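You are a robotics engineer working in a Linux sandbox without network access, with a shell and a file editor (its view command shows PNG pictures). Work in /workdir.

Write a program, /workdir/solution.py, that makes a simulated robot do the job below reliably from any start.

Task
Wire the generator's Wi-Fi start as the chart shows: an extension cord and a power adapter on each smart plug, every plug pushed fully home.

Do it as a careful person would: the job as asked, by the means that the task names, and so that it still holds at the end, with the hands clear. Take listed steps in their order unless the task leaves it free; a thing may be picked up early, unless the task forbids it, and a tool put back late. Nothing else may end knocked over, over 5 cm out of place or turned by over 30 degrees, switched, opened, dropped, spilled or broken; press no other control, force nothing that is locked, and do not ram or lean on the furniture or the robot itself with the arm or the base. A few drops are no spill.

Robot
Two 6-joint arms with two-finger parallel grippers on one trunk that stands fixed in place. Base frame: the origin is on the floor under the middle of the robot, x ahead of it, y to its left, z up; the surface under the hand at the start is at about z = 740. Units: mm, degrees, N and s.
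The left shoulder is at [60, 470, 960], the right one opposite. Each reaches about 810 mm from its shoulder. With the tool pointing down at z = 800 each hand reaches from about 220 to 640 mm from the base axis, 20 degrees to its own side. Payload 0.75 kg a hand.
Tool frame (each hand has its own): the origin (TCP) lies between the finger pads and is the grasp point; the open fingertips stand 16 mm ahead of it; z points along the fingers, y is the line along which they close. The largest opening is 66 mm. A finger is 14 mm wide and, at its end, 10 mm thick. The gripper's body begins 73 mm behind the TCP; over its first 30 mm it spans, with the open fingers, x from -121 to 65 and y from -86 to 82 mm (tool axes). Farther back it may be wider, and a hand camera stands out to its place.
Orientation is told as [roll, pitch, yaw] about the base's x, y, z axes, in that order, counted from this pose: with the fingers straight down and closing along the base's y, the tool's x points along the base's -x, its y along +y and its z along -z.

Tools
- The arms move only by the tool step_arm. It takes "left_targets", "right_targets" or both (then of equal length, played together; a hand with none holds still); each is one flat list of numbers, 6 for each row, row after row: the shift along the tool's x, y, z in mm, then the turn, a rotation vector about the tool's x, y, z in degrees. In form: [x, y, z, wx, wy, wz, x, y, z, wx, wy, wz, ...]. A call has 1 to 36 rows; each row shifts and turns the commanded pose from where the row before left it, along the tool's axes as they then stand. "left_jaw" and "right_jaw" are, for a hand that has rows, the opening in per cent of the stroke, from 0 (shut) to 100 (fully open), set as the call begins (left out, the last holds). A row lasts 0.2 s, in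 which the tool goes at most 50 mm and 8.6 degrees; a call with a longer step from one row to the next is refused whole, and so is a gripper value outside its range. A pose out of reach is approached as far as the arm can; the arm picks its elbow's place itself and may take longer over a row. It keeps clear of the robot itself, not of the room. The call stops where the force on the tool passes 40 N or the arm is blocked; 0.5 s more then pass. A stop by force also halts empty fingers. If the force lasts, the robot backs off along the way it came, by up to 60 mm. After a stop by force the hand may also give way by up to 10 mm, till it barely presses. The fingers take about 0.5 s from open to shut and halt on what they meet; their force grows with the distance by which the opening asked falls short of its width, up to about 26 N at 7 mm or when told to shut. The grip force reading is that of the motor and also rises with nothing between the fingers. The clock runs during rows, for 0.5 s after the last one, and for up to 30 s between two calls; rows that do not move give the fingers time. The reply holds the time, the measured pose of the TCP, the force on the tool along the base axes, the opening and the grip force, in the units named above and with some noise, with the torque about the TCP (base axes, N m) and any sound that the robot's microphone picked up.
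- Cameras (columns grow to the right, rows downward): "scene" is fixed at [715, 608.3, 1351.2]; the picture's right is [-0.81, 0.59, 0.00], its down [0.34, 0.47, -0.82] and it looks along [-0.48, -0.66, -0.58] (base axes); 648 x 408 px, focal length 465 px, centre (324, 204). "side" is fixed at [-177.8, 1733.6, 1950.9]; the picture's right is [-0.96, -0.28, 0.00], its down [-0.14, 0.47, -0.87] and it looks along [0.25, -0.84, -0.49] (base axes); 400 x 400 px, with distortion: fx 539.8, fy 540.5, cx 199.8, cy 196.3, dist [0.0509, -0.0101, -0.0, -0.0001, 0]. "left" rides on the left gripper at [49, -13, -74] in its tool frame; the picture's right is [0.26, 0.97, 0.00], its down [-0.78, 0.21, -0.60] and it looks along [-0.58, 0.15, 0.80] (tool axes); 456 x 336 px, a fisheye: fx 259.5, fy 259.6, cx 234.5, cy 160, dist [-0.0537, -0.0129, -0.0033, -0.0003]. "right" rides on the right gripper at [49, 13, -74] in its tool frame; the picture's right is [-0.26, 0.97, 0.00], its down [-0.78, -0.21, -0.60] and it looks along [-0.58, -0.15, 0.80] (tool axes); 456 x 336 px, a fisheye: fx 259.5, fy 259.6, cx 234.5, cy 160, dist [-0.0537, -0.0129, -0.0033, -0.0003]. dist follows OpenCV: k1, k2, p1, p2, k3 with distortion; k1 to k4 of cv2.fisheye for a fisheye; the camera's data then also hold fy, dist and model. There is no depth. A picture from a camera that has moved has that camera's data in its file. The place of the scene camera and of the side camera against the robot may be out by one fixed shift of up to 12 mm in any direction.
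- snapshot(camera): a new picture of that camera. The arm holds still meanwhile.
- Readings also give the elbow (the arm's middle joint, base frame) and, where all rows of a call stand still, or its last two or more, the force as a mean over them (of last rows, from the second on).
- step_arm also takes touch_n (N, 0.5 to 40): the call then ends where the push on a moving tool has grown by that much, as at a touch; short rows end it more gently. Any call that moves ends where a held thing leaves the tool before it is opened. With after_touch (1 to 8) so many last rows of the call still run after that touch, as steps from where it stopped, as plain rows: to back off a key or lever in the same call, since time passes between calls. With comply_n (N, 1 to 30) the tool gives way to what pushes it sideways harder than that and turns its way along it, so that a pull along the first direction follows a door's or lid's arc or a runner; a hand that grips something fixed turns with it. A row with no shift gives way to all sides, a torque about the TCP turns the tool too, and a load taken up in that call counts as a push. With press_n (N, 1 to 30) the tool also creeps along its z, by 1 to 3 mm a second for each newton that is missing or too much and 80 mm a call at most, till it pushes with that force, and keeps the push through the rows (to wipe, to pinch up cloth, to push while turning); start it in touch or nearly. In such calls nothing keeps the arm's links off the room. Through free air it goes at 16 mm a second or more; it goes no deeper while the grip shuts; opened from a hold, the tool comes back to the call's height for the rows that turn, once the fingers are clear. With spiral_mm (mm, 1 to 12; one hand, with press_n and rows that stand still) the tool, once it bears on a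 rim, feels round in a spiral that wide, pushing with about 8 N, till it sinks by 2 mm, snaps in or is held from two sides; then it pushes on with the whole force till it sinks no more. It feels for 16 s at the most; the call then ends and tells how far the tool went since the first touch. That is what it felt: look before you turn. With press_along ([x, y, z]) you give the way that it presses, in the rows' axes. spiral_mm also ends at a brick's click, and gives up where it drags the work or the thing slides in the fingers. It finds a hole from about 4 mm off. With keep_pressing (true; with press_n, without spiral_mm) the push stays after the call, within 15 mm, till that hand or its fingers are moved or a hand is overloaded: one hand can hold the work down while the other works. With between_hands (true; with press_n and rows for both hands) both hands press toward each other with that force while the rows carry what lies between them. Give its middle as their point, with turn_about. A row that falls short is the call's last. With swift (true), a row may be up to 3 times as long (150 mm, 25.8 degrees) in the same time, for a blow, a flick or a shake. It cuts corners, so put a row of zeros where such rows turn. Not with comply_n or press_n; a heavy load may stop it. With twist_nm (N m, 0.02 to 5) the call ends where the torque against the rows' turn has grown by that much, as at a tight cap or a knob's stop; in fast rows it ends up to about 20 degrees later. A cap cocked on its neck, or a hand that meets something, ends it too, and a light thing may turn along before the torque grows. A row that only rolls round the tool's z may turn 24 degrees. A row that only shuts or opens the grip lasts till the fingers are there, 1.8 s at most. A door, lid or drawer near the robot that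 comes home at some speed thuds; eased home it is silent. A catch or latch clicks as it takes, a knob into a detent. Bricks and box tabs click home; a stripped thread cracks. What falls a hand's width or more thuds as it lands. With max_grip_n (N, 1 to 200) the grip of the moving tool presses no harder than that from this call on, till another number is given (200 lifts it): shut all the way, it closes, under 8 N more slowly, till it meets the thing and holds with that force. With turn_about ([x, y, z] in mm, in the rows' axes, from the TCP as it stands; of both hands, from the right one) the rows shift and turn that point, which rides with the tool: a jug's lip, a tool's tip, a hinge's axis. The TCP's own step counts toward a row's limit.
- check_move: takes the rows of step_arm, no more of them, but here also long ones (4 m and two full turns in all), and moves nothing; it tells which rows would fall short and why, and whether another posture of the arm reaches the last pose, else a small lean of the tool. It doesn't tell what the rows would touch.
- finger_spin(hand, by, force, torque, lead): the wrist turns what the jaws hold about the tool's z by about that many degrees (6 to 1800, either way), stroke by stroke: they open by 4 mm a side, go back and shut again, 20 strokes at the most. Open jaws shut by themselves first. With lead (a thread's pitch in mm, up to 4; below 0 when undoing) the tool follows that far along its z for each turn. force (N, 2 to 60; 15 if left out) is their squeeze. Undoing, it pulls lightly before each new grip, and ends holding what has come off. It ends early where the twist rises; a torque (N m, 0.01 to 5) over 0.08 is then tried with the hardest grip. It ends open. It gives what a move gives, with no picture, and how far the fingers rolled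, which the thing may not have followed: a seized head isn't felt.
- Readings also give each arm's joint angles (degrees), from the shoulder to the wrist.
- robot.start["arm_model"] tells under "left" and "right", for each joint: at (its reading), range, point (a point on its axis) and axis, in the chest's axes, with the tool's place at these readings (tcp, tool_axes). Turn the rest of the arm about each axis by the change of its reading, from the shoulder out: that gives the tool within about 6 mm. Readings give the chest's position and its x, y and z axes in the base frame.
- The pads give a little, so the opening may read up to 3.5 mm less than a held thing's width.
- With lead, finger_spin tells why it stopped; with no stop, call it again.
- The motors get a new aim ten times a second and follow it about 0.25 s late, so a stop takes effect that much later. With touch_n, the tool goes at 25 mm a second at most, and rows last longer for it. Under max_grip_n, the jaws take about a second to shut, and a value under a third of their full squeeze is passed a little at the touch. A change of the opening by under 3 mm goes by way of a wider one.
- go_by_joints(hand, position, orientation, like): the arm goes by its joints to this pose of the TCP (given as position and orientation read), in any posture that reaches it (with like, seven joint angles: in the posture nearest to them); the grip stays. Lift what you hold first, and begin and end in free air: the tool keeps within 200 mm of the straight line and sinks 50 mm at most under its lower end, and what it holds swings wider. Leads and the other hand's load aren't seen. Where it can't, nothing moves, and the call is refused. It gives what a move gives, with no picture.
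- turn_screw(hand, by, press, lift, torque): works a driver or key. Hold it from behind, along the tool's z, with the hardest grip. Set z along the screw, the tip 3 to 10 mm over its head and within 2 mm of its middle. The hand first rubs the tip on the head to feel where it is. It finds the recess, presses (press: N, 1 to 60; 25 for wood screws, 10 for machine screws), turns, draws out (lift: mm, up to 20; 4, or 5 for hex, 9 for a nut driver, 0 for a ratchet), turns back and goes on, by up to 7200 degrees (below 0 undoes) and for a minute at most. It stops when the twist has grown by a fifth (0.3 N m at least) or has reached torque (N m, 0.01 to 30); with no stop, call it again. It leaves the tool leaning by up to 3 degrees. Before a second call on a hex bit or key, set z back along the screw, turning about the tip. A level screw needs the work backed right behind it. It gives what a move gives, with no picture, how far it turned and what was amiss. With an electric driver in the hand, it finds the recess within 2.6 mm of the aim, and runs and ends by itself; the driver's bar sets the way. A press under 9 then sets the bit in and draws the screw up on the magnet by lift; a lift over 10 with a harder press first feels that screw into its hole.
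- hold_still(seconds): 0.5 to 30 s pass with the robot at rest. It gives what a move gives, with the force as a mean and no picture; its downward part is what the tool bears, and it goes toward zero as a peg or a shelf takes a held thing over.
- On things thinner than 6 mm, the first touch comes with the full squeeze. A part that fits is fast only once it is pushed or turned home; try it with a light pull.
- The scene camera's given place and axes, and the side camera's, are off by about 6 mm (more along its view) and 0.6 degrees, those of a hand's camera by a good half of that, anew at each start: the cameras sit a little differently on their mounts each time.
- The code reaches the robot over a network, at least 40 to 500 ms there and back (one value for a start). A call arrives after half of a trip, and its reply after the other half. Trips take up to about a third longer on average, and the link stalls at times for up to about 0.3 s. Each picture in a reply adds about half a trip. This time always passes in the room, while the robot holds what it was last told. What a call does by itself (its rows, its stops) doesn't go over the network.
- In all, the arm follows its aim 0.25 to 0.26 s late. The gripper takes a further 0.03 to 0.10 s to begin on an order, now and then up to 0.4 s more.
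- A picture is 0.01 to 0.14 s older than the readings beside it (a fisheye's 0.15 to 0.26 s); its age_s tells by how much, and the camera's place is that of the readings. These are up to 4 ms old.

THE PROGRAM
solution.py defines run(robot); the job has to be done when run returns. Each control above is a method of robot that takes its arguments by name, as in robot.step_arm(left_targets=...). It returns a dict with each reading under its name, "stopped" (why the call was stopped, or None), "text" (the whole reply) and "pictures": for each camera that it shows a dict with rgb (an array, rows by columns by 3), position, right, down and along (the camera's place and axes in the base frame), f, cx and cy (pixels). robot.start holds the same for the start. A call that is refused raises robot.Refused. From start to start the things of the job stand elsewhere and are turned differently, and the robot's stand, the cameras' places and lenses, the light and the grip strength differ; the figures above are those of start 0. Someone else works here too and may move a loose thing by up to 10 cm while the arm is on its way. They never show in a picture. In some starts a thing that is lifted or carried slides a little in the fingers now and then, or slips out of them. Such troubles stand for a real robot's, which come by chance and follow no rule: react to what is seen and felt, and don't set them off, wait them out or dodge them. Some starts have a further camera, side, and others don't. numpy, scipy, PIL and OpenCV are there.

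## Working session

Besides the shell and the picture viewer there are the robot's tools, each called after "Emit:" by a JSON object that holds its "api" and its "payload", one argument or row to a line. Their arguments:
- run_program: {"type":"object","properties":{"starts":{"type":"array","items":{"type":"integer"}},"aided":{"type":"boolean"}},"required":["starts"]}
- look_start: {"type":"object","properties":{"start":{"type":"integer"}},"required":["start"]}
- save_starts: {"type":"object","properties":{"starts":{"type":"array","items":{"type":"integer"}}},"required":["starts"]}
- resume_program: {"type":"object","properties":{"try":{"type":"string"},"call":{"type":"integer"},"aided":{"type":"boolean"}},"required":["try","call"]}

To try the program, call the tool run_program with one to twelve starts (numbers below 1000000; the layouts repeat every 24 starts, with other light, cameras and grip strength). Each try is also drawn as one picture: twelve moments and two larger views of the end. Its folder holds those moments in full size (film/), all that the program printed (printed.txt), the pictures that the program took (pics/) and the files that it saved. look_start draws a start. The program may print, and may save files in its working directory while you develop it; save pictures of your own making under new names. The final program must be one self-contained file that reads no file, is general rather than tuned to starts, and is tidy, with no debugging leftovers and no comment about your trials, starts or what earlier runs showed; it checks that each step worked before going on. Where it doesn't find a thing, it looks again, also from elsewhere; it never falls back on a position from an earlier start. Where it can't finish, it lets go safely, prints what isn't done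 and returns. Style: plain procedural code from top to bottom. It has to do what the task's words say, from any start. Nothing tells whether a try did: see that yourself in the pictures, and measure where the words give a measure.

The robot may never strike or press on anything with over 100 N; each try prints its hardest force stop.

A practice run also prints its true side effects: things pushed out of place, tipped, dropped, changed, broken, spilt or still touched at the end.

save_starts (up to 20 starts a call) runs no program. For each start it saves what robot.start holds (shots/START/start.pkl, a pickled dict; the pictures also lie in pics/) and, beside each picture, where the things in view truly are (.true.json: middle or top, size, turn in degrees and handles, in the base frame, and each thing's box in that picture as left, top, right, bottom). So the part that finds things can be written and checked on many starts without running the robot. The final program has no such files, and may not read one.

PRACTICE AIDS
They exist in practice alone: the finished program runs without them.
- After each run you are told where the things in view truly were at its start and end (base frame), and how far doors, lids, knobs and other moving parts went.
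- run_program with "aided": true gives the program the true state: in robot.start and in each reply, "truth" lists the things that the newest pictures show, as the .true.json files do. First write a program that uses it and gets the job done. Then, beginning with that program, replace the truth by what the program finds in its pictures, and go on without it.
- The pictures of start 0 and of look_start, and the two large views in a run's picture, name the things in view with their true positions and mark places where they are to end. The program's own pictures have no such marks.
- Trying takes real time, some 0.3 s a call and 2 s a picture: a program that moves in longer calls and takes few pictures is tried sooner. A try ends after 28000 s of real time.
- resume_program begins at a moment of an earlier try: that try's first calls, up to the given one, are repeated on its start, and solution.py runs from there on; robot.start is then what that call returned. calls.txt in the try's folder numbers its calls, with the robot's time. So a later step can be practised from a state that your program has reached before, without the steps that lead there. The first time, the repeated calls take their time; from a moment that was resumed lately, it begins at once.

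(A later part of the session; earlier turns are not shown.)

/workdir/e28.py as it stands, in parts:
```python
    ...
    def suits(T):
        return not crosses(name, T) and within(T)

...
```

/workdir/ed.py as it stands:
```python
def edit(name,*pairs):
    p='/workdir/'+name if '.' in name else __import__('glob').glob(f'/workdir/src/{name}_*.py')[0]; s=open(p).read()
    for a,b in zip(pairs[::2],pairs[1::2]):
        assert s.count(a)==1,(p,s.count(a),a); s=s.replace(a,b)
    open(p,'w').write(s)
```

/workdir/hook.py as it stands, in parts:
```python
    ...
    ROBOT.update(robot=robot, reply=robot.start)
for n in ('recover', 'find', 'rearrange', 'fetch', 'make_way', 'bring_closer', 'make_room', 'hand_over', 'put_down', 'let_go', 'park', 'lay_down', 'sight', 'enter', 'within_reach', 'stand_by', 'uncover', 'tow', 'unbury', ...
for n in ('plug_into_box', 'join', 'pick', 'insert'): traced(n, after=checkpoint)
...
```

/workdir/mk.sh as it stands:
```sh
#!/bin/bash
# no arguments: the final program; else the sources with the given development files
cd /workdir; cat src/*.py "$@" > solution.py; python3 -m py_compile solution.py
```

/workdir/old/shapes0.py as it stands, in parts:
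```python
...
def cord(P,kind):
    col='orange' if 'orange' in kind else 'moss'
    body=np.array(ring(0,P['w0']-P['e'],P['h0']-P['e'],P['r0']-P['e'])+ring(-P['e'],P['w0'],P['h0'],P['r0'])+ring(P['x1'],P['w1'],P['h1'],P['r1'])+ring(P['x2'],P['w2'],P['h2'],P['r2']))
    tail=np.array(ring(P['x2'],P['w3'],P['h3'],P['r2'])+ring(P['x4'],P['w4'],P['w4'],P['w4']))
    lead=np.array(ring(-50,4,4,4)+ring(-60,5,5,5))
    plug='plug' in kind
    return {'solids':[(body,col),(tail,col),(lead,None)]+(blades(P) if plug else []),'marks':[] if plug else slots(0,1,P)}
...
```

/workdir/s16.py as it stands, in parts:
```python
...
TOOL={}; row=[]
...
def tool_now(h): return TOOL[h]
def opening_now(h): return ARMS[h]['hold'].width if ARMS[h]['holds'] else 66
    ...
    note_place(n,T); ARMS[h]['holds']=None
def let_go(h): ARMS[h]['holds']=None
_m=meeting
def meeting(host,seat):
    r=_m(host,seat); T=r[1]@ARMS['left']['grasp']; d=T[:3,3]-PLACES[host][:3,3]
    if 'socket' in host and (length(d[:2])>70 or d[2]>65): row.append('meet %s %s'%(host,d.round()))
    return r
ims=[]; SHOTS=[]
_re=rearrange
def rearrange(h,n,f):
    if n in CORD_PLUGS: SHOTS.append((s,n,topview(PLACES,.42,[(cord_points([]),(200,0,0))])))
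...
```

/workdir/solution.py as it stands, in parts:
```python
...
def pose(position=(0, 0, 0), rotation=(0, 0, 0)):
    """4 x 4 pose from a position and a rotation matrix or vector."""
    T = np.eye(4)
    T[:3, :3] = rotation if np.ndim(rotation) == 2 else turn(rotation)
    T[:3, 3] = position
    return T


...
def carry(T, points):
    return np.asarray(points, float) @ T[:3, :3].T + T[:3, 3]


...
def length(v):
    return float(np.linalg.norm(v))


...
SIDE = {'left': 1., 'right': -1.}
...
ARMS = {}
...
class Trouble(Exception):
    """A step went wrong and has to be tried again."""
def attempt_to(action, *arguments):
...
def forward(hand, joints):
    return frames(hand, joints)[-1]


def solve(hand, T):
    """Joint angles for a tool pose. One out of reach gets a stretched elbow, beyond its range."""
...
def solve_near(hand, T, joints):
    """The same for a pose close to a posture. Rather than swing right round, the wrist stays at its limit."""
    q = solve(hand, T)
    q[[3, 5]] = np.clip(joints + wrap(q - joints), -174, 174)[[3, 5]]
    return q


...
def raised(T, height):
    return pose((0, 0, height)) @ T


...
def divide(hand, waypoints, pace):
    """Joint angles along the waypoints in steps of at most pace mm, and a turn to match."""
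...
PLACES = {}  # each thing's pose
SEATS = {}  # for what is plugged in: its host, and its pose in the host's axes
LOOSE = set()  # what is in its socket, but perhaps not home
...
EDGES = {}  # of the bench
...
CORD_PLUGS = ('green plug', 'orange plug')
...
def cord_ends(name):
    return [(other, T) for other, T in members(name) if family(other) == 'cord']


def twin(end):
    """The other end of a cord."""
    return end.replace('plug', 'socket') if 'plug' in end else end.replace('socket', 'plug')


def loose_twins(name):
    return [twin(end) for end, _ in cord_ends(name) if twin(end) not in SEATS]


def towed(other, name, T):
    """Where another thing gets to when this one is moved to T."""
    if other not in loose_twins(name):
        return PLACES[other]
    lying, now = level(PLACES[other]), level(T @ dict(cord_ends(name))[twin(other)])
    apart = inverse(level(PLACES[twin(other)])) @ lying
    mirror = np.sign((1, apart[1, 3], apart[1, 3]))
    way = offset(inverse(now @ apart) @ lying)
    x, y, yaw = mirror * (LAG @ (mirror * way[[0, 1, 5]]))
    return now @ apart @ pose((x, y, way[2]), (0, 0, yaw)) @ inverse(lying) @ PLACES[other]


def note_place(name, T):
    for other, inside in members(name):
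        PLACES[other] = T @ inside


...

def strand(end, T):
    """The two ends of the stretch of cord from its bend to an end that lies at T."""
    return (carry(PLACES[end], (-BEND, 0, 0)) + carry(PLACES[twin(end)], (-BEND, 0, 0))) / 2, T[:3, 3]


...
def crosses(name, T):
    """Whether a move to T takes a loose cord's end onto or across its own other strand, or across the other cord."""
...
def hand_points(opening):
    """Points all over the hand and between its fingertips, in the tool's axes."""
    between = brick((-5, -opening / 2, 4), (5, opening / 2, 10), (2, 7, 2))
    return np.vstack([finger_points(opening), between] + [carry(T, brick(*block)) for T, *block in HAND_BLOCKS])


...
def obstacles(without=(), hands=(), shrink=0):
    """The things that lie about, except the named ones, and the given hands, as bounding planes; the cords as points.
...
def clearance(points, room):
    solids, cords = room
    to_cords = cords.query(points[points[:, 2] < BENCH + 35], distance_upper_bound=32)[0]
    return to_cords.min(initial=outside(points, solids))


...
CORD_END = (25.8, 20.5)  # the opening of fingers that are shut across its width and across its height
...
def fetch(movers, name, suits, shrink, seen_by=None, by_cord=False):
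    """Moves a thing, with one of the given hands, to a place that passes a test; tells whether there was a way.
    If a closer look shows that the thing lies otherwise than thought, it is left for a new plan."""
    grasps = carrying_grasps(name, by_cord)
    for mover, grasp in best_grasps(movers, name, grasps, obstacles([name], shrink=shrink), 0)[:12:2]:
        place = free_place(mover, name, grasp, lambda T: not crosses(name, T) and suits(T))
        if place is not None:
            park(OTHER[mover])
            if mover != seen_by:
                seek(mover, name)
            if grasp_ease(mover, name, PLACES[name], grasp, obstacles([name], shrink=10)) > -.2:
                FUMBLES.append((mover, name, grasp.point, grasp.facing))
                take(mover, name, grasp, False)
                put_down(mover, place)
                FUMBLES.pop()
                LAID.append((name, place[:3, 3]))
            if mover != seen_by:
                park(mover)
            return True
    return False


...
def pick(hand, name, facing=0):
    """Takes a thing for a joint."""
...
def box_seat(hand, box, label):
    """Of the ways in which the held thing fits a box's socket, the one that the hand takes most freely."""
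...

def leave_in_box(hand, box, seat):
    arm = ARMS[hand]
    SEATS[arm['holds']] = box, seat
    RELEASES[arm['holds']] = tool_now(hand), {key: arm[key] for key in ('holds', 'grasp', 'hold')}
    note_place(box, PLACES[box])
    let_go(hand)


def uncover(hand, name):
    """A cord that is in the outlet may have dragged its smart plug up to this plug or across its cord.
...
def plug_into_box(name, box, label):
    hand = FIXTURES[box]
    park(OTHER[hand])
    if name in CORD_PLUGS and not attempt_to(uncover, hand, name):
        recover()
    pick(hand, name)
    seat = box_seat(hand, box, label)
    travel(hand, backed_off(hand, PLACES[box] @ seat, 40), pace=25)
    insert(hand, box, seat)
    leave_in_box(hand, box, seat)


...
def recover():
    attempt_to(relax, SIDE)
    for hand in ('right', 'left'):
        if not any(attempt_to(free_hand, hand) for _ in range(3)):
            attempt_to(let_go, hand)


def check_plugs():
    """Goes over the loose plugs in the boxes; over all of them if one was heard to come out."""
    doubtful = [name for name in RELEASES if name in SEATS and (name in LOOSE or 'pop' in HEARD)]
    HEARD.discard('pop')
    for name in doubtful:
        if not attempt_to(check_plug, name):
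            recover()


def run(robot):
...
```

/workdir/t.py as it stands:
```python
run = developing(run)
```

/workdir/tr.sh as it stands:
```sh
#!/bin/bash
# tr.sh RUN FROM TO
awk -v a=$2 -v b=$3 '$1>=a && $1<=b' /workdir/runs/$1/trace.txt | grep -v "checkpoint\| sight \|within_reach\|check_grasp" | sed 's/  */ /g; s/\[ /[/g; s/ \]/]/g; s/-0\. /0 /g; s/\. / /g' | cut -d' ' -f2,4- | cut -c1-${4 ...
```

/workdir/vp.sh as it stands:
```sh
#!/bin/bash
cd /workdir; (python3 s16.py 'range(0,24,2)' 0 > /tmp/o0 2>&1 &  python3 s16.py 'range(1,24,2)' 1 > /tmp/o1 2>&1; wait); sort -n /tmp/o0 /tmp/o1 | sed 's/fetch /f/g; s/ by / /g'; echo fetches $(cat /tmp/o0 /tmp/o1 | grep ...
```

```bash
cd /workdir && python3 - <<'E'
from ed import edit
edit('i','''def leave_in_box(hand, box, seat):
''','''def slip_away(hand):
    """Swings a hand out from under the cord that it has plugged in. Turning or lifting it there could hook the cord."""
    T = tool_now(hand)
    back = solve_near(hand, pose(T[:3, 2] * (-18, -18, 0)) @ T, joints_now(hand))
    aside = back - (15 * SIDE[hand], 0, 0, 0, 0, 0)
    follow(hand, [back, aside, aside - (0, 8, 0, 0, 0, 0)], pace=20)


def leave_in_box(hand, box, seat):
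''',
'''    note_place(box, PLACES[box])
    let_go(hand)
''','''    note_place(box, PLACES[box])
    let_go(hand)
    if box == 'outlet':
        slip_away(hand)
''',
'''    pick(hand, name)
    seat = box_seat(hand, box, label)
''','''    pick(hand, name)
    if name in CORD_PLUGS and opening_now(hand) < np.mean(CORD_END):
        raise Trouble(f'the {name} is held on its edge')
    seat = box_seat(hand, box, label)
''')
edit('j','''        if not attempt_to(check_plug, name):
            recover()
''','''        if not attempt_to(check_plug, name):
            LOOSE.add(name)
            recover()
''')
edit('f','''    if other not in loose_twins(name):
        return PLACES[other]
''','''    if twin(other) not in dict(cord_ends(name)):
        return PLACES[other]
''',
'''def strand(end, T):
''','''def shoves_off(name, T):
    """Whether moving a cord's plug to T might push the smart plug on its other end over the bench's near edge."""
    if name not in CORD_PLUGS or twin(name) not in SEATS:
        return False
    x, _, _ = carry(towed(twin(name), name, T), (37, 0, 0))
    return x < EDGES['near'] + 20 + length(T[:3, 3] - PLACES[name][:3, 3]) / 5


def strand(end, T):
''')
edit('h','''lambda T: not crosses(name, T) and suits(T))''','''lambda T: not (crosses(name, T) or shoves_off(name, T)) and suits(T))''')
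edit('s16.py','''def let_go(h): ARMS[h]['holds']=None
''','''def let_go(h):
    ARMS[h]['holds']=None; TOOL[h]=raised(TOOL[h] @ pose((0, 0, -25)), 25)
def joints_now(h): return solve(h,TOOL[h])
def follow(h,W,**k):
    P=divide(h,[joints_now(h)]+W,10); room=obstacles(['outlet']); pts=hand_points(38)
    c=min(clearance(carry(forward(h,q),pts),room) for q in P); s=min(map(slack,P))
    if c<15 or s<5: row.append('SWEEP c%.0f s%.0f'%(c,s))
    TOOL[h]=forward(h,W[-1])
''')
edit('hook.py',"'unbury', 'seek')","'unbury', 'seek', 'slip_away')")
E
cp /tmp/o0 /tmp/p0; cp /tmp/o1 /tmp/p1; sort -n /tmp/p0 /tmp/p1 > /tmp/old_vp; ./mk.sh && awk 'length>120' solution.py; grep -n "towed(" src/*.py; time ./vp.sh
```

```text
src/f_room.py:56:def towed(other, name, T):
src/f_room.py:98:    x, _, _ = carry(towed(twin(name), name, T), (37, 0, 0))
src/h_handle.py:144:    return lambda T: outside(carry(inverse(T) @ grasp_pose(other, towed(other, name, T), grasp), points), solids) > 8
src/h_handle.py:151:    return lambda T: aside(T) and within(towed(plug, name, T))
src/h_handle.py:315:    PLACES.update({end: towed(end, arm['holds'], T) for end in loose_twins(arm['holds'])})
0 17s fr STOP barrel #0; (STOP barrel 134); fr START adapter #0; nudge green socket; (greenS 61); fr redS #0; fr STOP adapter #0; fl redS #
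1 16s fr STOP barrel #0; (STOP barrel 152); fr redS #0; fr STOP adapter #0; (redS 75); fr redS #; (redS 152)
2 9s (greenS 60); fr redS #0; (redS 111); (redS 147); fr redS #; (redS 100)
3 6s fr redS #0; (redS 176); fl redS #; (redS 97)
4 13s (greenS 56); (greenS 141); fr redS #0; (redS 63); (redS 120); fr redS #
5 10s fr redS #0; (redS 89); (redS 80); fr redS #
6 5s fr redS #0; (redS 72)
7 33s fr STOP barrel #0; (STOP barrel 141); fr START adapter #0; (greenS 122); fr redS #0; (redS 65); fr or socket #0; ([510 -46]/-112>[420 -26]/-101); fl green plug #0; ([278  27]/-121>[252 -41]/-146)
8 18s fr STOP barrel #0; (STOP barrel 126); fl redS #0; (redS 112); (redS 72); fl redS #
9 17s (greenS 100); fr redS #0; (redS 65); fr STOP adapter #0; fl redS #; (redS 72)
10 15s fr STOP barrel #0; (STOP barrel 134); meet green socket [ 17. -92.  56.]; (greenS 59); fr redS #0; fr STOP adapter #0; (redS 84); fl redS #
11 44s fr STOP barrel #2; (STOP barrel 152); fr greenS #0; (greenS 63); fr redS #0; (redS 67); (redS 52); fl or plug -40#0; ([548 106]/-55>[528  86]/-60); fl green plug -95#7; ([331   1]/-116>[377  80]/-112)
12 7s fr STOP barrel #0; (STOP barrel 134); fr START adapter #0; (greenS 79); fr STOP adapter #0; (redS 61)
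13 22s fr STOP barrel #0; (STOP barrel 116); (greenS 136); fl redS #0; (redS 273); (redS 116); (redS 100)
14 15s (greenS 189); fl redS #8; (redS 58); fl redS #0; (redS 65); fr redS #; (redS 141)
15 62s fr STOP barrel #0; (STOP barrel 134); fr STOP adapter #0; fl or socket -6#2; ([528 132]/-90>[491 133]/-87); meet or socket [-28. -65.  40.]; fl or plug -6#8; ([557 143]/-56>[524 102]/-89)
16 62s fr START barrel #0; (START barrel 62); fr STOP barrel #0; (STOP barrel 116); fl green socket #0; ([315 120]/-87>[295 120]/-89); (greenS 184); fl green plug #5; ([508  28]/-66>[508   8]/-67); fl redS #0; (redS 63); (redS 200); (redS 82); fl or plug -40#2; ([354  51]/-121>[400  89]/-114); fr redS #; (redS 256)
17 4s fr STOP barrel #0; (STOP barrel 52); (greenS 107); fl redS #0; (redS 87); (redS 60); (redS 120); fr redS #
18 10s fr redS #0; (redS 101); nudge green plug
19 2s fr STOP barrel #0; (STOP barrel 134); (greenS 59); fr redS #0; (redS 90); (redS 82)
20 6s fr STOP barrel #0; (STOP barrel 79); fr greenS #0; (greenS 137); fr redS #0; (redS 98)
21 3s fr redS #0; (redS 139); fl or socket #0; ([494  78]/-121>[487  78]/-94); (redS 89); fl redS #
22 5s fr STOP barrel #0; (greenS 79); fr redS #0; (redS 61)
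23 2s fr STOP barrel #0; (STOP barrel 72); (greenS 50); (greenS 60); fr redS #0; (redS 84); (redS 120); fr redS #; (redS 63)
fetches 74 old 78
real	3m40.777s
user	6m58.111s
sys	0m0.176s
```

```bash
cd /workdir && grep -E '^(7|11|15|16) ' /tmp/old_vp; ./mk.sh hook.py t.py
```

```text
7 80s fetch r STOP barrel #0; (STOP barrel by 141); fetch r START adapter #0; (greenS by 120); fetch r redS #0; (redS by 65); (redS by 82); fetch r or socket #0; ([510 -46]/-112>[400  34]/-105); (redS by 63); fetch r redS #3
11 23s fetch r STOP barrel #2; (STOP barrel by 152); fetch r greenS #0; (greenS by 120); fetch r redS #0; (redS by 67); (redS by 80); fetch l redS #; (redS by 64)
15 76s fetch r STOP barrel #0; (STOP barrel by 134); fetch r STOP adapter #0; fetch l or socket -6#2; ([528 132]/-90>[491 133]/-87); meet or socket [-28. -65.  40.]; fetch r redS #9; (redS by 82); fetch l or plug -40#0; ([593 113]/-30>[548   8]/-52); fetch r redS #
16 90s fetch r START barrel #0; (START barrel by 62); fetch r STOP barrel #0; (STOP barrel by 116); fetch l green socket #0; ([315 120]/-87>[295 120]/-89); (greenS by 152); fetch l greenS #5; fetch l green plug #5; ([524  35]/-77>[524  55]/-76); fetch r redS #0; (redS by 238); (redS by 63); (redS by 81); fetch r or plug -6#0; ([375 -79]/-73>[351 -19]/-80); fetch r redS #; (redS by 213)
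```

Emit:
{"api": "run_program", "payload": {
  "starts": [260,261,285,251,256,249,255,284]
}}

```text
start 260: the program ran to its end; ended at 910 s after 476 calls; force stops 0; side effects: none; picture: runs/046_start260/film.png
truly, at the start (base frame, mm): short orange extension cord middle [575.0, 248.0, 785.0]; short orange cord socket middle [471.0, 150.0, 749.0], turned 160.0 degrees; short orange cord plug middle [524.0, 120.0, 750.0], turned 156.0 degrees; short green extension cord middle [409.0, 334.0, 745.0]; short green cord socket middle [315.0, 213.0, 750.0], turned 153.0 degrees; short green cord plug middle [366.0, 179.0, 750.0], turned 153.0 degrees; adapter lead middle [508.0, -420.0, 743.0]; power adapter middle [439.0, -259.0, 755.0], turned 13.0 degrees; barrel plug middle [501.0, -243.0, 746.0], turned 13.0 degrees; adapter lead middle [370.0, -358.0, 743.0]; power adapter middle [334.0, -210.0, 755.0], turned 30.0 degrees; barrel plug middle [389.0, -175.0, 746.0], turned 30.0 degrees; green taped smart plug middle [453.0, 6.0, 755.0], turned -177.0 degrees; red taped smart plug middle [534.0, -9.0, 755.0], turned 179.0 degrees
truly, at the end (base frame, mm): short orange extension cord middle [549.0, 332.0, 876.0]; short orange cord socket middle [519.0, 246.0, 757.0], turned 158.0 degrees; short orange cord plug middle [599.0, 282.0, 797.0], turned 90.0 degrees; short green extension cord middle [484.0, 276.0, 841.0]; short green cord socket middle [389.0, 136.0, 757.0], turned 152.0 degrees; short green cord plug middle [597.0, 219.0, 797.0], turned 90.0 degrees; adapter lead middle [485.0, -114.0, 758.0]; power adapter middle [488.0, 172.0, 755.0], turned -23.0 degrees; barrel plug middle [600.0, -239.0, 792.0], turned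 75.0 degrees; adapter lead middle [409.0, -199.0, 757.0]; power adapter middle [352.0, 66.0, 755.0], turned -28.0 degrees; barrel plug middle [600.0, -301.0, 792.0], turned 75.0 degrees; red taped smart plug middle [500.0, 213.0, 756.0], turned 157.0 degrees; green taped smart plug middle [368.0, 105.0, 756.0], turned 152.0 degrees
Everything is plugged in.

start 261: the program ran to its end; ended at 1208 s after 498 calls; force stops 0; side effects: none; picture: runs/046_start261/film.png
truly, at the start (base frame, mm): short orange extension cord middle [601.0, 199.0, 793.0]; short orange cord socket middle [507.0, 100.0, 750.0], turned 149.0 degrees; short orange cord plug middle [553.0, 59.0, 750.0], turned 144.0 degrees; short green extension cord middle [343.0, 278.0, 745.0]; short green cord socket middle [322.0, 127.0, 750.0], turned -177.0 degrees; short green cord plug middle [382.0, 122.0, 750.0], turned -177.0 degrees; adapter lead middle [417.0, -308.0, 743.0]; power adapter middle [461.0, -138.0, 755.0], turned -26.0 degrees; barrel plug middle [520.0, -164.0, 746.0], turned -26.0 degrees; adapter lead middle [373.0, -441.0, 743.0]; power adapter middle [320.0, -274.0, 755.0], turned 5.0 degrees; barrel plug middle [382.0, -268.0, 746.0], turned -6.0 degrees; green taped smart plug middle [454.0, 3.0, 755.0], turned -168.0 degrees; red taped smart plug middle [576.0, -36.0, 755.0], turned 156.0 degrees
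truly, at the end (base frame, mm): short orange extension cord middle [492.0, 271.0, 858.0]; short orange cord socket middle [480.0, 151.0, 756.0], turned 173.0 degrees; short orange cord plug middle [597.0, 231.0, 797.0], turned 91.0 degrees; short green extension cord middle [484.0, 232.0, 832.0]; short green cord socket middle [369.0, 91.0, 756.0], turned 151.0 degrees; short green cord plug middle [598.0, 169.0, 797.0], turned 90.0 degrees; adapter lead middle [517.0, -218.0, 764.0]; power adapter middle [470.0, 73.0, 755.0], turned -7.0 degrees; barrel plug middle [600.0, -289.0, 791.0], turned 75.0 degrees; adapter lead middle [432.0, -246.0, 756.0]; power adapter middle [331.0, 21.0, 755.0], turned -29.0 degrees; barrel plug middle [600.0, -351.0, 791.0], turned 61.0 degrees; red taped smart plug middle [470.0, 116.0, 755.0], turned 173.0 degrees; green taped smart plug middle [347.0, 61.0, 756.0], turned 151.0 degrees
Trouble: the orange plug is not seen in the fingers.
Everything is plugged in.

start 285: the program ran to its end; ended at 972 s after 470 calls; force stops 0; side effects: none; picture: runs/046_start285/film.png
truly, at the start (base frame, mm): short orange extension cord middle [601.0, 199.0, 793.0]; short orange cord socket middle [507.0, 101.0, 750.0], turned 149.0 degrees; short orange cord plug middle [553.0, 59.0, 750.0], turned 144.0 degrees; short green extension cord middle [343.0, 278.0, 745.0]; short green cord socket middle [322.0, 127.0, 750.0], turned -177.0 degrees; short green cord plug middle [382.0, 122.0, 750.0], turned -177.0 degrees; adapter lead middle [417.0, -308.0, 743.0]; power adapter middle [461.0, -138.0, 755.0], turned -26.0 degrees; barrel plug middle [520.0, -164.0, 746.0], turned -26.0 degrees; adapter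 lead middle [374.0, -441.0, 743.0]; power adapter middle [320.0, -274.0, 755.0], turned 5.0 degrees; barrel plug middle [382.0, -268.0, 746.0], turned -6.0 degrees; green taped smart plug middle [454.0, 3.0, 755.0], turned -168.0 degrees; red taped smart plug middle [576.0, -35.0, 755.0], turned 156.0 degrees
truly, at the end (base frame, mm): short orange extension cord middle [586.0, 208.0, 914.0]; short orange cord socket middle [580.0, 108.0, 796.0], turned 146.0 degrees; short orange cord plug middle [599.0, 231.0, 797.0], turned 91.0 degrees; short green extension cord middle [495.0, 237.0, 832.0]; short green cord socket middle [378.0, 99.0, 757.0], turned 144.0 degrees; short green cord plug middle [598.0, 170.0, 797.0], turned 90.0 degrees; adapter lead middle [528.0, -228.0, 762.0]; power adapter middle [541.0, 47.0, 763.0], turned -33.0 degrees; barrel plug middle [600.0, -289.0, 791.0], turned 74.0 degrees; adapter lead middle [425.0, -230.0, 756.0]; power adapter middle [332.0, 35.0, 755.0], turned -36.0 degrees; barrel plug middle [600.0, -351.0, 792.0], turned 60.0 degrees; green taped smart plug middle [352.0, 72.0, 756.0], turned 144.0 degrees; red taped smart plug middle [558.0, 83.0, 780.0], turned 147.0 degrees
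Trouble: the orange plug is not seen in the fingers.
Everything is plugged in.

start 251: the program ran to its end; ended at 955 s after 475 calls; force stops 0; side effects: none; picture: runs/046_start251/film.png
truly, at the start (base frame, mm): short orange extension cord middle [422.0, 247.0, 747.0]; short orange cord socket middle [479.0, 106.0, 751.0], turned -147.0 degrees; short orange cord plug middle [530.0, 129.0, 750.0], turned -147.0 degrees; short green extension cord middle [391.0, 127.0, 745.0]; short green cord socket middle [302.0, 5.0, 750.0], turned 158.0 degrees; short green cord plug middle [354.0, -32.0, 750.0], turned 155.0 degrees; adapter lead middle [510.0, -468.0, 743.0]; power adapter middle [462.0, -300.0, 755.0], turned 5.0 degrees; barrel plug middle [526.0, -291.0, 746.0], turned 5.0 degrees; adapter lead middle [400.0, -328.0, 743.0]; power adapter middle [392.0, -195.0, 755.0], turned 37.0 degrees; barrel plug middle [441.0, -154.0, 746.0], turned 37.0 degrees; green taped smart plug middle [456.0, -81.0, 755.0], turned 178.0 degrees; red taped smart plug middle [540.0, -66.0, 755.0], turned -175.0 degrees; wiring chart middle [741.0, -105.0, 873.0], turned -86.0 degrees
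truly, at the end (base frame, mm): short orange extension cord middle [517.0, 269.0, 800.0]; short orange cord socket middle [475.0, 83.0, 756.0], turned 173.0 degrees; short orange cord plug middle [598.0, 231.0, 797.0], turned 90.0 degrees; short green extension cord middle [530.0, 256.0, 827.0]; short green cord socket middle [415.0, 125.0, 756.0], turned 145.0 degrees; short green cord plug middle [598.0, 169.0, 797.0], turned 91.0 degrees; adapter lead middle [518.0, -262.0, 768.0]; power adapter middle [465.0, 5.0, 756.0], turned -7.0 degrees; barrel plug middle [600.0, -289.0, 792.0], turned 75.0 degrees; adapter lead middle [448.0, -213.0, 760.0]; power adapter middle [369.0, 61.0, 755.0], turned -35.0 degrees; barrel plug middle [600.0, -351.0, 791.0], turned 134.0 degrees; green taped smart plug middle [389.0, 98.0, 756.0], turned 145.0 degrees; red taped smart plug middle [466.0, 47.0, 755.0], turned 173.0 degrees
Everything is plugged in.

start 256: the program ran to its end; ended at 1706 s after 822 calls; force stops 0; side effects: none; picture: runs/046_start256/film.png
truly, at the start (base frame, mm): short orange extension cord middle [389.0, 165.0, 745.0]; short orange cord socket middle [310.0, 37.0, 750.0], turned 163.0 degrees; short orange cord plug middle [362.0, 5.0, 750.0], turned 160.0 degrees; short green extension cord middle [342.0, 300.0, 746.0]; short green cord socket middle [314.0, 146.0, 750.0], turned -177.0 degrees; short green cord plug middle [413.0, 151.0, 757.0], turned -166.0 degrees; adapter lead middle [491.0, -386.0, 743.0]; power adapter middle [448.0, -231.0, 755.0], turned 23.0 degrees; barrel plug middle [506.0, -204.0, 746.0], turned 23.0 degrees; adapter lead middle [379.0, -254.0, 743.0]; power adapter middle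 [335.0, -85.0, 755.0], turned 4.0 degrees; barrel plug middle [399.0, -78.0, 746.0], turned 4.0 degrees; green taped smart plug middle [460.0, -50.0, 755.0], turned -159.0 degrees; red taped smart plug middle [586.0, 1.0, 755.0], turned -156.0 degrees
truly, at the end (base frame, mm): short orange extension cord middle [508.0, 335.0, 808.0]; short orange cord socket middle [434.0, 163.0, 755.0], turned 163.0 degrees; short orange cord plug middle [597.0, 282.0, 797.0], turned 90.0 degrees; short green extension cord middle [519.0, 245.0, 783.0]; short green cord socket middle [474.0, 67.0, 757.0], turned 176.0 degrees; short green cord plug middle [599.0, 220.0, 797.0], turned 90.0 degrees; adapter lead middle [495.0, -195.0, 762.0]; power adapter middle [410.0, 88.0, 755.0], turned -17.0 degrees; barrel plug middle [600.0, -300.0, 792.0], turned 45.0 degrees; adapter lead middle [361.0, -209.0, 757.0]; power adapter middle [468.0, -13.0, 755.0], turned -4.0 degrees; barrel plug middle [434.0, -311.0, 746.0], turned -156.0 degrees; red taped smart plug middle [418.0, 130.0, 755.0], turned 163.0 degrees; green taped smart plug middle [466.0, 29.0, 755.0], turned 176.0 degrees
Trouble: something is in the way at the red smart plug.
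Trouble: stopped in row 4 (right hand): the arm was blocked; the commanded pose is now the measured one.
Trouble: the orange plug is not seen in the fingers.
Trouble: the green plug is nowhere to be seen.
Trouble: the green plug is nowhere to be seen.
Trouble: the START barrel has come out of the relay.
Trouble: the STOP barrel does not go home.
, line 1532, in take
    run_up(hand, hovering(goal(), height), downward(goal()), attempt)
    ~~~~~~^^^^^^^^^^^^^^^^^^^^^^^^^^^^^^^^^^^^^^^^^^^^^^^^^^^^^^^^^^^
  File "solution.py", line 2221, in run_up
    _run_up(hand, T, *d); note('run_up miss', offset(inverse(T) @ tool_now(hand)))
    ~~~~~~~^^^^^^^^^^^^^
  File "solution.py", line 778, in run_up
    drive({hand: [aim_for(hand, q - back, -way)] * 2 + approach}, pace=12)
    ~~~~~^^^^^^^^^^^^^^^^^^^^^^^^^^^^^^^^^^^^^^^^^^^^^^^^^^^^^^^^^^^^^^^^^
  File "solution.py", line 722, in drive
    reply = ROBOT['reply'] = listen(ROBOT['robot'].step_arm(**options))
                                    ~~~~~~~~~~~~~~~~~~~~~~~^^^^^^^^^^^
  File "solution.py", line 2140, in step_arm
    if DEV['call'] > 820: raise RuntimeError('development cutoff')
                          ^^^^^^^^^^^^^^^^^^^^^^^^^^^^^^^^^^^^^^^^
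RuntimeError: development cutoff

start 249: the program ran to its end; ended at 966 s after 456 calls; force stops 0; side effects: none; picture: runs/046_start249/film.png
truly, at the start (base frame, mm): short orange extension cord middle [329.0, 220.0, 744.0]; short orange cord socket middle [374.0, 74.0, 750.0], turned -152.0 degrees; short orange cord plug middle [430.0, 96.0, 750.0], turned -152.0 degrees; short green extension cord middle [332.0, 131.0, 755.0]; short green cord socket middle [286.0, -11.0, 750.0], turned 172.0 degrees; short green cord plug middle [344.0, -28.0, 750.0], turned 172.0 degrees; adapter lead middle [489.0, -323.0, 743.0]; power adapter middle [523.0, -179.0, 755.0], turned 6.0 degrees; barrel plug middle [587.0, -170.0, 746.0], turned 6.0 degrees; adapter lead middle [263.0, -470.0, 743.0]; power adapter middle [311.0, -302.0, 755.0], turned -27.0 degrees; barrel plug middle [369.0, -328.0, 746.0], turned -27.0 degrees; green taped smart plug middle [362.0, -116.0, 755.0], turned 167.0 degrees; red taped smart plug middle [500.0, -97.0, 755.0], turned 178.0 degrees
truly, at the end (base frame, mm): short orange extension cord middle [510.0, 263.0, 814.0]; short orange cord socket middle [445.0, 108.0, 757.0], turned 165.0 degrees; short orange cord plug middle [548.0, 181.0, 796.0], turned 90.0 degrees; short green extension cord middle [457.0, 197.0, 842.0]; short green cord socket middle [380.0, 62.0, 755.0], turned 158.0 degrees; short green cord plug middle [548.0, 120.0, 797.0], turned 90.0 degrees; adapter lead middle [417.0, -237.0, 759.0]; power adapter middle [424.0, 31.0, 755.0], turned -15.0 degrees; barrel plug middle [550.0, -339.0, 791.0], turned 60.0 degrees; adapter lead middle [400.0, -293.0, 757.0]; power adapter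 middle [350.0, -11.0, 756.0], turned -22.0 degrees; barrel plug middle [550.0, -401.0, 791.0], turned 134.0 degrees; red taped smart plug middle [430.0, 73.0, 756.0], turned 165.0 degrees; green taped smart plug middle [361.0, 30.0, 756.0], turned 158.0 degrees
Everything is plugged in.

start 255: the program ran to its end; ended at 1034 s after 549 calls; force stops 1, the hardest at 52 N; side effects: none; picture: runs/046_start255/film.png
truly, at the start (base frame, mm): short orange extension cord middle [506.0, 305.0, 748.0]; short orange cord socket middle [528.0, 158.0, 750.0], turned 0.0 degrees; short orange cord plug middle [557.0, 162.0, 750.0], turned 29.0 degrees; short green extension cord middle [433.0, 281.0, 747.0]; short green cord socket middle [351.0, 150.0, 750.0], turned 160.0 degrees; short green cord plug middle [412.0, 122.0, 751.0], turned 160.0 degrees; adapter lead middle [501.0, -343.0, 743.0]; power adapter middle [473.0, -190.0, 755.0], turned 24.0 degrees; barrel plug middle [530.0, -162.0, 746.0], turned 24.0 degrees; adapter lead middle [395.0, -333.0, 743.0]; power adapter middle [331.0, -169.0, 755.0], turned 10.0 degrees; barrel plug middle [394.0, -155.0, 746.0], turned 10.0 degrees; green taped smart plug middle [419.0, 0.0, 755.0], turned -147.0 degrees; red taped smart plug middle [512.0, 4.0, 755.0], turned -172.0 degrees
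truly, at the end (base frame, mm): short orange extension cord middle [527.0, 338.0, 823.0]; short orange cord socket middle [502.0, 191.0, 757.0], turned -10.0 degrees; short orange cord plug middle [598.0, 282.0, 797.0], turned -89.0 degrees; short green extension cord middle [506.0, 300.0, 819.0]; short green cord socket middle [385.0, 162.0, 757.0], turned 149.0 degrees; short green cord plug middle [598.0, 219.0, 796.0], turned 90.0 degrees; adapter lead middle [515.0, -174.0, 763.0]; power adapter middle [489.0, 114.0, 755.0], turned -10.0 degrees; barrel plug middle [600.0, -239.0, 792.0], turned 75.0 degrees; adapter lead middle [424.0, -180.0, 757.0]; power adapter middle [345.0, 93.0, 756.0], turned -30.0 degrees; barrel plug middle [600.0, -301.0, 791.0], turned 75.0 degrees; green taped smart plug middle [362.0, 132.0, 755.0], turned 150.0 degrees; red taped smart plug middle [491.0, 156.0, 756.0], turned 170.0 degrees
Trouble: something is in the way at the orange socket.
Trouble: something is in the way at the orange socket.
Trouble: the fingers did not shut squarely on the orange socket.
Trouble: the orange plug is not seen in the fingers.
Trouble: stopped in row 5 (left hand): the force on the tool passed its limit at 52 N (the readings are from after the stop); the commanded pose is now the measured one.
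Everything is plugged in.

start 284: the program ran to its end; ended at 1042 s after 447 calls; force stops 0; side effects: none; picture: runs/046_start284/film.png
truly, at the start (base frame, mm): short orange extension cord middle [575.0, 248.0, 785.0]; short orange cord socket middle [471.0, 150.0, 749.0], turned 160.0 degrees; short orange cord plug middle [524.0, 120.0, 750.0], turned 156.0 degrees; short green extension cord middle [409.0, 334.0, 745.0]; short green cord socket middle [315.0, 213.0, 750.0], turned 153.0 degrees; short green cord plug middle [366.0, 179.0, 750.0], turned 153.0 degrees; adapter lead middle [508.0, -420.0, 743.0]; power adapter middle [439.0, -259.0, 755.0], turned 13.0 degrees; barrel plug middle [501.0, -243.0, 746.0], turned 13.0 degrees; adapter lead middle [370.0, -358.0, 743.0]; power adapter middle [334.0, -210.0, 755.0], turned 30.0 degrees; barrel plug middle [389.0, -175.0, 746.0], turned 30.0 degrees; green taped smart plug middle [453.0, 6.0, 755.0], turned -177.0 degrees; red taped smart plug middle [534.0, -9.0, 755.0], turned 179.0 degrees
truly, at the end (base frame, mm): short orange extension cord middle [541.0, 340.0, 877.0]; short orange cord socket middle [505.0, 262.0, 757.0], turned 159.0 degrees; short orange cord plug middle [598.0, 281.0, 798.0], turned 90.0 degrees; short green extension cord middle [482.0, 273.0, 841.0]; short green cord socket middle [387.0, 133.0, 756.0], turned 156.0 degrees; short green cord plug middle [598.0, 219.0, 796.0], turned 90.0 degrees; adapter lead middle [483.0, -99.0, 762.0]; power adapter middle [477.0, 188.0, 755.0], turned -21.0 degrees; barrel plug middle [600.0, -239.0, 792.0], turned 90.0 degrees; adapter lead middle [411.0, -205.0, 757.0]; power adapter middle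 [355.0, 61.0, 755.0], turned -24.0 degrees; barrel plug middle [600.0, -301.0, 791.0], turned 75.0 degrees; red taped smart plug middle [487.0, 229.0, 756.0], turned 159.0 degrees; green taped smart plug middle [368.0, 101.0, 756.0], turned 156.0 degrees
Everything is plugged in.
```

```bash
cd /workdir; ./mk.sh; tail -qn1 runs/046_start*/trace.txt; grep -nE 'TROUBLE|TEXT|plug_into_box|join |fetch|check_plug|slip_away|put_down|take |uncover|unbury|tow ' runs/046_start256/trace.txt | cut -d: -f2- | cut -c1-170 | sed -n '1,200p' | awk '$1>330'
```

```text
 456   966  end: real 1358 s, cpu 85 s, mem 253
 475   955  end: real 1332 s, cpu 91 s, mem 248
 549  1034  end: real 1519 s, cpu 105 s, mem 253
 822  1706  end: real 4123 s, cpu 163 s, mem 245
 476   910  end: real 1379 s, cpu 89 s, mem 253
 498  1208  end: real 1715 s, cpu 90 s, mem 251
 447  1042  end: real 1415 s, cpu 82 s, mem 248
 470   972  end: real 1445 s, cpu 83 s, mem 246
 336   687     TEXT ['stopped in row 4 (right hand): the arm was blocked; the commanded pose is now the measured one']
 336   688     TROUBLE stopped in row 4 (right hand): the arm was blocked; the commanded pose is now the measured one
 347   703     TEXT ['heard: snap']
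 351   714    TEXT ['heard: pop']
 351   717    put_down left [333. -83. 756.]/101
 355   727  join orange socket 0 red smart plug [0. 0. 0.]/180
 360   736    take right red smart plug G((-18.5, 5.1) f0 s0 t35) True
 373   758    take left orange socket G((-14, 0) f0 s0 t35) True
 402   797     TEXT ['heard: snap']
 410   829    put_down right [ 322. -139.  756.]/90
 414   839  plug_into_box orange plug outlet STOP
 415   841   uncover left orange plug
 418   852      fetch  orange plug . 0 left
 422   869       take right orange plug G((-40, 0) f180 s0 t-12) False
 431   886       put_down right [375. -49. 750.]/-74
 438   902      fetch  orange plug . 0 left
 438   902       take left orange plug G((-40, 0) f0 s0 t35) False
 447   920       put_down left [353.   5. 750.]/-113
 454   934    take left orange plug G((-14, 0) f0 s-15 t35) True
 462   946     TROUBLE the orange plug is not seen in the fingers
 464   951    put_down left [352.  60. 750.]/-110
 469   963  plug_into_box orange plug outlet STOP
 469   963   uncover left orange plug
 471   966      fetch  orange plug . 8 left
 471   966       take left orange plug G((-40, 0) f180 s-12 t-50) False
 478   984       put_down left [382.  55. 750.]/-92
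 484  1000    take left orange plug G((-14, 0) f0 s0 t39) True
 514  1052     TEXT ['heard: snap']
 517  1061   slip_away left
 518  1065  plug_into_box green plug outlet START
 518  1065   uncover left green plug
 570  1171     TROUBLE the green plug is nowhere to be seen
 621  1273       TROUBLE the green plug is nowhere to be seen
 621  1273      unbury green plug
 621  1273       fetch  green smart plug . 8
 623  1277        take right green smart plug G((-18.5, 5.1) f0 s0 t12) False
 630  1290        put_down right [383. -23. 756.]/91
 653  1334      fetch  green plug . 0 left
 659  1354      fetch  green plug . 0 left
 659  1354       take left green plug G((-40, 0) f180 s0 t-43) False
 668  1373       put_down left [539.  10. 750.]/-77
 674  1390    take left green plug G((-14, 0) f0 s-4 t35) True
 720  1480     TEXT ['heard: snap']
 723  1489   slip_away left
 724  1493  check_plug START barrel
 728  1509   TROUBLE the START barrel has come out of the relay
 732  1520  check_plug STOP barrel
 736  1529    TROUBLE the STOP barrel has shifted in the fingers
 762  1575   TROUBLE the STOP barrel does not go home
 764  1578    put_down right [ 470. -340.  746.]/165
 765  1578     TEXT ['heard: pop']
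 770  1597  check_plug orange plug
 777  1612   slip_away left
 778  1616  check_plug green plug
 785  1627   slip_away left
 786  1631  plug_into_box START barrel relay START
 791  1643    take right START barrel G((-12, 0) f0 s0 t35) True
 815  1685     TEXT ['heard: snap']
 818  1693  plug_into_box STOP barrel relay STOP
 820  1698      fetch  STOP barrel . 0 right
 820  1698       take right STOP barrel G((-12, 0) f0 s0 t0) False
```

View /workdir/runs/046_start256/film.png

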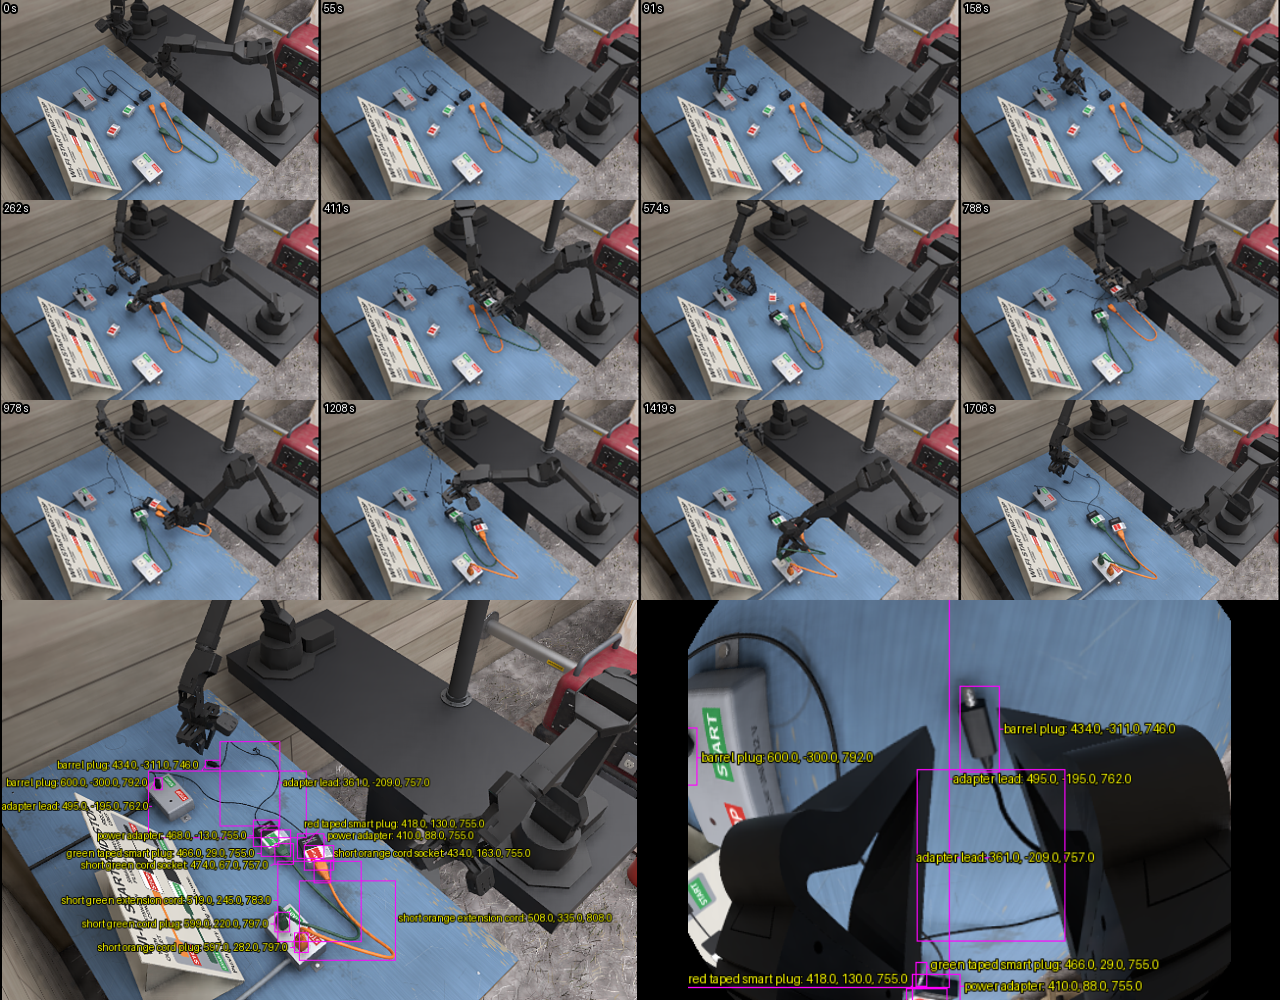

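```bash
cd /workdir && for s in 249 251 255 256 260 261 284 285; do echo $s $(stat -c '%w %y' runs/046_start$s/trace.txt | awk '{print $2,$5}' | cut -c1-60); done; for s in 255 261 285; do echo == $s; grep -E 'TROUBLE|TEXT|plug_into_box|fetch|slip_away|put_down|take |uncover|unbury|tow |opening' runs/046_start$s/trace.txt | cut -c1-150 | awk '/orange plug outlet/{p=1} p'; done; echo; ./tr.sh 046_start256 318 355 170
```

```text
249 04:52:05.778599248 05:14:44.078538248
251 04:52:36.906597850 05:14:48.770538037
255 04:52:36.698597859 05:17:55.802529638
256 04:52:05.962599240 06:00:49.054414076
260 04:52:34.302597967 05:15:33.144421666
261 04:52:04.410599309 05:20:39.522522286
284 04:52:32.314598056 05:16:07.474671937
285 04:52:03.090599369 05:16:07.686534493
== 255
 423   778  plug_into_box orange plug outlet STOP
 424   782   uncover left orange plug
 426   786      fetch  orange plug . 0 left
 426   786       take left orange plug G((-14, 0) f180 s12 t-50) False
 433   808        opening 26.5
 433   808       put_down left [506. 139. 750.]/-85
 440   831    take left orange plug G((-14, 0) f0 s-15 t35) True
 449   846     opening 29.4
 450   846     TROUBLE the orange plug is not seen in the fingers
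 452   851    put_down left [499. 188. 750.]/-58
 457   863  plug_into_box orange plug outlet STOP
 457   863   uncover left orange plug
 459   865    take left orange plug G((-14, 0) f0 s0 t43) True
 464   873     TEXT ['stopped in row 5 (left hand): the force on the tool passed its limit at 52 N (the readings are from after the stop); the command
 464   875     TROUBLE stopped in row 5 (left hand): the force on the tool passed its limit at 52 N (the readings are from after the stop); the comman
 468   884  plug_into_box orange plug outlet STOP
 468   884   uncover left orange plug
 470   886    take left orange plug G((-14, 0) f0 s-4 t35) True
 479   903     opening 26.0
 507   950     TEXT ['heard: snap']
 510   959   slip_away left
 511   963  plug_into_box green plug outlet START
 511   963   uncover left green plug
 517   972    take left green plug G((-14, 0) f0 s0 t32) True
 524   984     opening 25.5
 543  1014     TEXT ['heard: snap']
 546  1023   slip_away left
== 261
 362   862  plug_into_box orange plug outlet STOP
 363   865   uncover left orange plug
 365   869    take left orange plug G((-14, 0) f0 s-15 t35) True
 372   886     opening 27.9
 373   886     TROUBLE the orange plug is not seen in the fingers
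 375   892    put_down left [543.  31. 750.]/-60
 380   906  plug_into_box orange plug outlet STOP
 380   906   uncover left orange plug
 382   910    take left orange plug G((-14, 0) f0 s-4 t35) True
 393   936     opening 29.9
 420  1012     TROUBLE the orange plug is not seen at the outlet
 456  1102     TEXT ['heard: snap']
 459  1113   slip_away left
 460  1117  plug_into_box green plug outlet START
 460  1117   uncover left green plug
 466  1130    take left green plug G((-14, 0) f0 s0 t35) True
 473  1145     opening 25.5
 492  1185     TEXT ['heard: snap']
 495  1196   slip_away left
== 285
 351   711  plug_into_box orange plug outlet STOP
 352   715   uncover left orange plug
 354   718    take left orange plug G((-14, 0) f0 s-15 t35) True
 361   733     opening 27.6
 362   733     TROUBLE the orange plug is not seen in the fingers
 364   737    put_down left [543.  34. 750.]/-49
 369   750  plug_into_box orange plug outlet STOP
 369   750   uncover left orange plug
 371   754    take left orange plug G((-14, 0) f0 s-4 t35) True
 378   767     opening 25.9
 408   828     TEXT ['heard: snap']
 411   837   slip_away left
 412   841  plug_into_box green plug outlet START
 412   841   uncover left green plug
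 416   849    fetch  red smart plug . 8 left
 416   849     take left red smart plug G((-18.5, 5.1) f0 s0 t-12) False
 429   879      opening 60.7
 429   879     put_down left [510.  50. 756.]/115
 435   894    take left green plug G((-14, 0) f0 s0 t39) True
 442   908     opening 25.6
 464   950     TEXT ['heard: snap']
 467   961   slip_away left

318 l p[437.6 -61.7 807.] F[-4 10.3 -0.4] o61.5 r p[462.2 -102.8 815.5] F[1.4 -17.4 0.7] o55.6
319 l p[437.9 -61.3 807.1] F[-1.4 10.1 -2.6] o61.5 r p[462.4 -101.5 815.6] F[5.6 -17.9 2.4] o55.6
320 l p[438.7 -61.4 807.7] F[-3.3 13.9 -1.2] o61.5 r p[462.6 -100.5 816.2] F[7 -20.7 -0.2] o55.6
321 l p[439.8 -61.8 808.6] F[-3.8 16 -4.] o61.5 r p[462.8 -99.7 816.9] F[4.9 -23.4 3.5] o55.6
322 l p[440.7 -62.1 809.2] F[-2.7 15.3 -2.7] o61.5 r p[463.7 -99.2 817.4] F[4.5 -25.9 3.7] o55.6
323 l p[441.8 -61.9 809.8] F[-5.3 21.2 -3.7] o61.5 r p[464.5 -98.9 818.] F[1.8 -26.4 3.9] o55.6
324 l p[443.3 -62.5 810.6] F[-2.4 20.4 -2.4] o61.5 r p[466 -98.7 819.2] F[1.6 -28.6 2.4] o55.6
327 pair [0.86, 0.76, 0.92, 0.0] dX [0.6 -1.4 -0.2 0.1 -0.2 -2.1] slip [0 0 -0.1 0.8 -0.2 2.5] [-0.1 -0.1 0.2 -0.4 0.3 -0.]
327 tips [11.7 -0.6 2.5] ang [0.9 -1.4 -0.5]
327 push right red smart plug [-37 0 0.]/0 [-14 -5 -8.]/180 42
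328 l p[446.5 -59.4 808.3] F[-2 4.8 -5.9] o61.5 r p[468.5 -95.6 815.2] F[7.8 -8.1 3.6] o55.6
329 l p[446.7 -59.4 808.2] F[-4.7 13.1 -3.5] o61.5 r p[468.8 -95.5 815.4] F[6.3 -17.1 2.5] o55.6
330 l p[447 -59.5 808.2] F[-4 12.3 0.] o61.5 r p[469.5 -95.5 815.4] F[3.9 -22.3 -0.4] o55.6
331 l p[447.7 -59.2 808.7] F[-3.9 14.8 -1.7] o61.5 r p[470 -95.4 816.] F[5.5 -23.1 3.4] o55.6
332 l p[448.2 -59.4 809.2] F[-7 20.7 -1.2] o61.5 r p[470.5 -95.5 816.5] F[3.8 -25.1 1.7] o55.6
333 l p[449 -59.4 809.6] F[-4.9 18 -1.5] o61.5 r p[471.7 -95.3 817.] F[5.1 -25.4 2.4] o55.6
334 l p[449.3 -59.6 810.1] F[-4.4 20.9 -1.2] o61.5 r p[471.6 -95.4 817.8] F[4.8 -26.5 2.5] o55.6
335 l p[450.3 -60 810.7] F[-5.7 21.7 -1.5] o61.3 r p[472.3 -95.4 818.8] F[6.2 -28.8 1.3] o55.6
336 TEXT ['stopped in row 4 (right hand): the arm was blocked; the commanded pose is now the measured one']
336 l p[451 -60.3 811.9] F[1.3 -2.4 -3.3] o61.3 r p[472.6 -94.2 819.6] F[-0.8 -0.8 2.] o55.3
336 TROUBLE stopped in row 4 (right hand): the arm was blocked; the commanded pose is now the measured one
339 pair [0.9, 0.82, 0.89, 0.0] dX [0.3 -0.9 0.1 -0.1 0.1 -0.6] slip [-0.5 0.2 0.2 -0.1 0.1 0.4] [0 -0.1 0 -0.3 0.2 0.]
339 tips [12.8 -0.5 1.7] ang [0.8 -2.4 -1.5]
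339 push right red smart plug [-37 0 0.]/0 [-14 -5 -8.]/-180 48
340 l p[449.8 -59.2 807.9] F[1.2 -0.9 -5.3] o61.3 r p[471.3 -93.6 815.8] F[7.2 -6 2.4] o55.3
341 l p[450.4 -58.8 807.6] F[-2.9 8.4 -3.] o61.3 r p[471.7 -93.3 815.6] F[7.7 -14.7 2.] o55.3
342 l p[450.3 -58.1 806.3] F[-2.9 7.2 -4.3] o61.3 r p[471.3 -92.7 814.3] F[7.1 -16.7 2.6] o55.3
343 l p[450.1 -58.1 806.4] F[-7.2 16 -5.4] o61.3 r p[471 -92.5 814.4] F[10.4 -18.5 3.4] o55.3
344 l p[450.2 -58.2 806.9] F[-7.5 18.7 -5.6] o61.3 r p[471.3 -92.3 814.9] F[9.4 -22.5 5.1] o55.3
345 l p[450.3 -59 807.6] F[-8.9 20 -2.8] o61.3 r p[471.1 -92.7 815.4] F[8.4 -23.8 1.1] o55.3
346 l p[450.8 -59.5 808.1] F[-6.4 18.7 -5.1] o61.3 r p[471.4 -93 816.] F[9.1 -22.7 3.8] o55.3
347 TEXT ['heard: snap']
347 l p[451.7 -61.2 809.4] F[-5.2 16.4 -3.9] o61.3 r p[471.6 -93.1 817.2] F[8 -24.7 1.7] o55.5
348 let_go right
350 park right
351 TEXT ['heard: pop']
351 lay_down left
351 put_down left [333 -83 756.]/101
353 let_go left
355 join orange socket 0 red smart plug [0 0 0.]/180
355 park right
355 seek left orange socket
355 find left orange socket
355 glance left orange socket [311.4 21.5 750.5] 0 200
```

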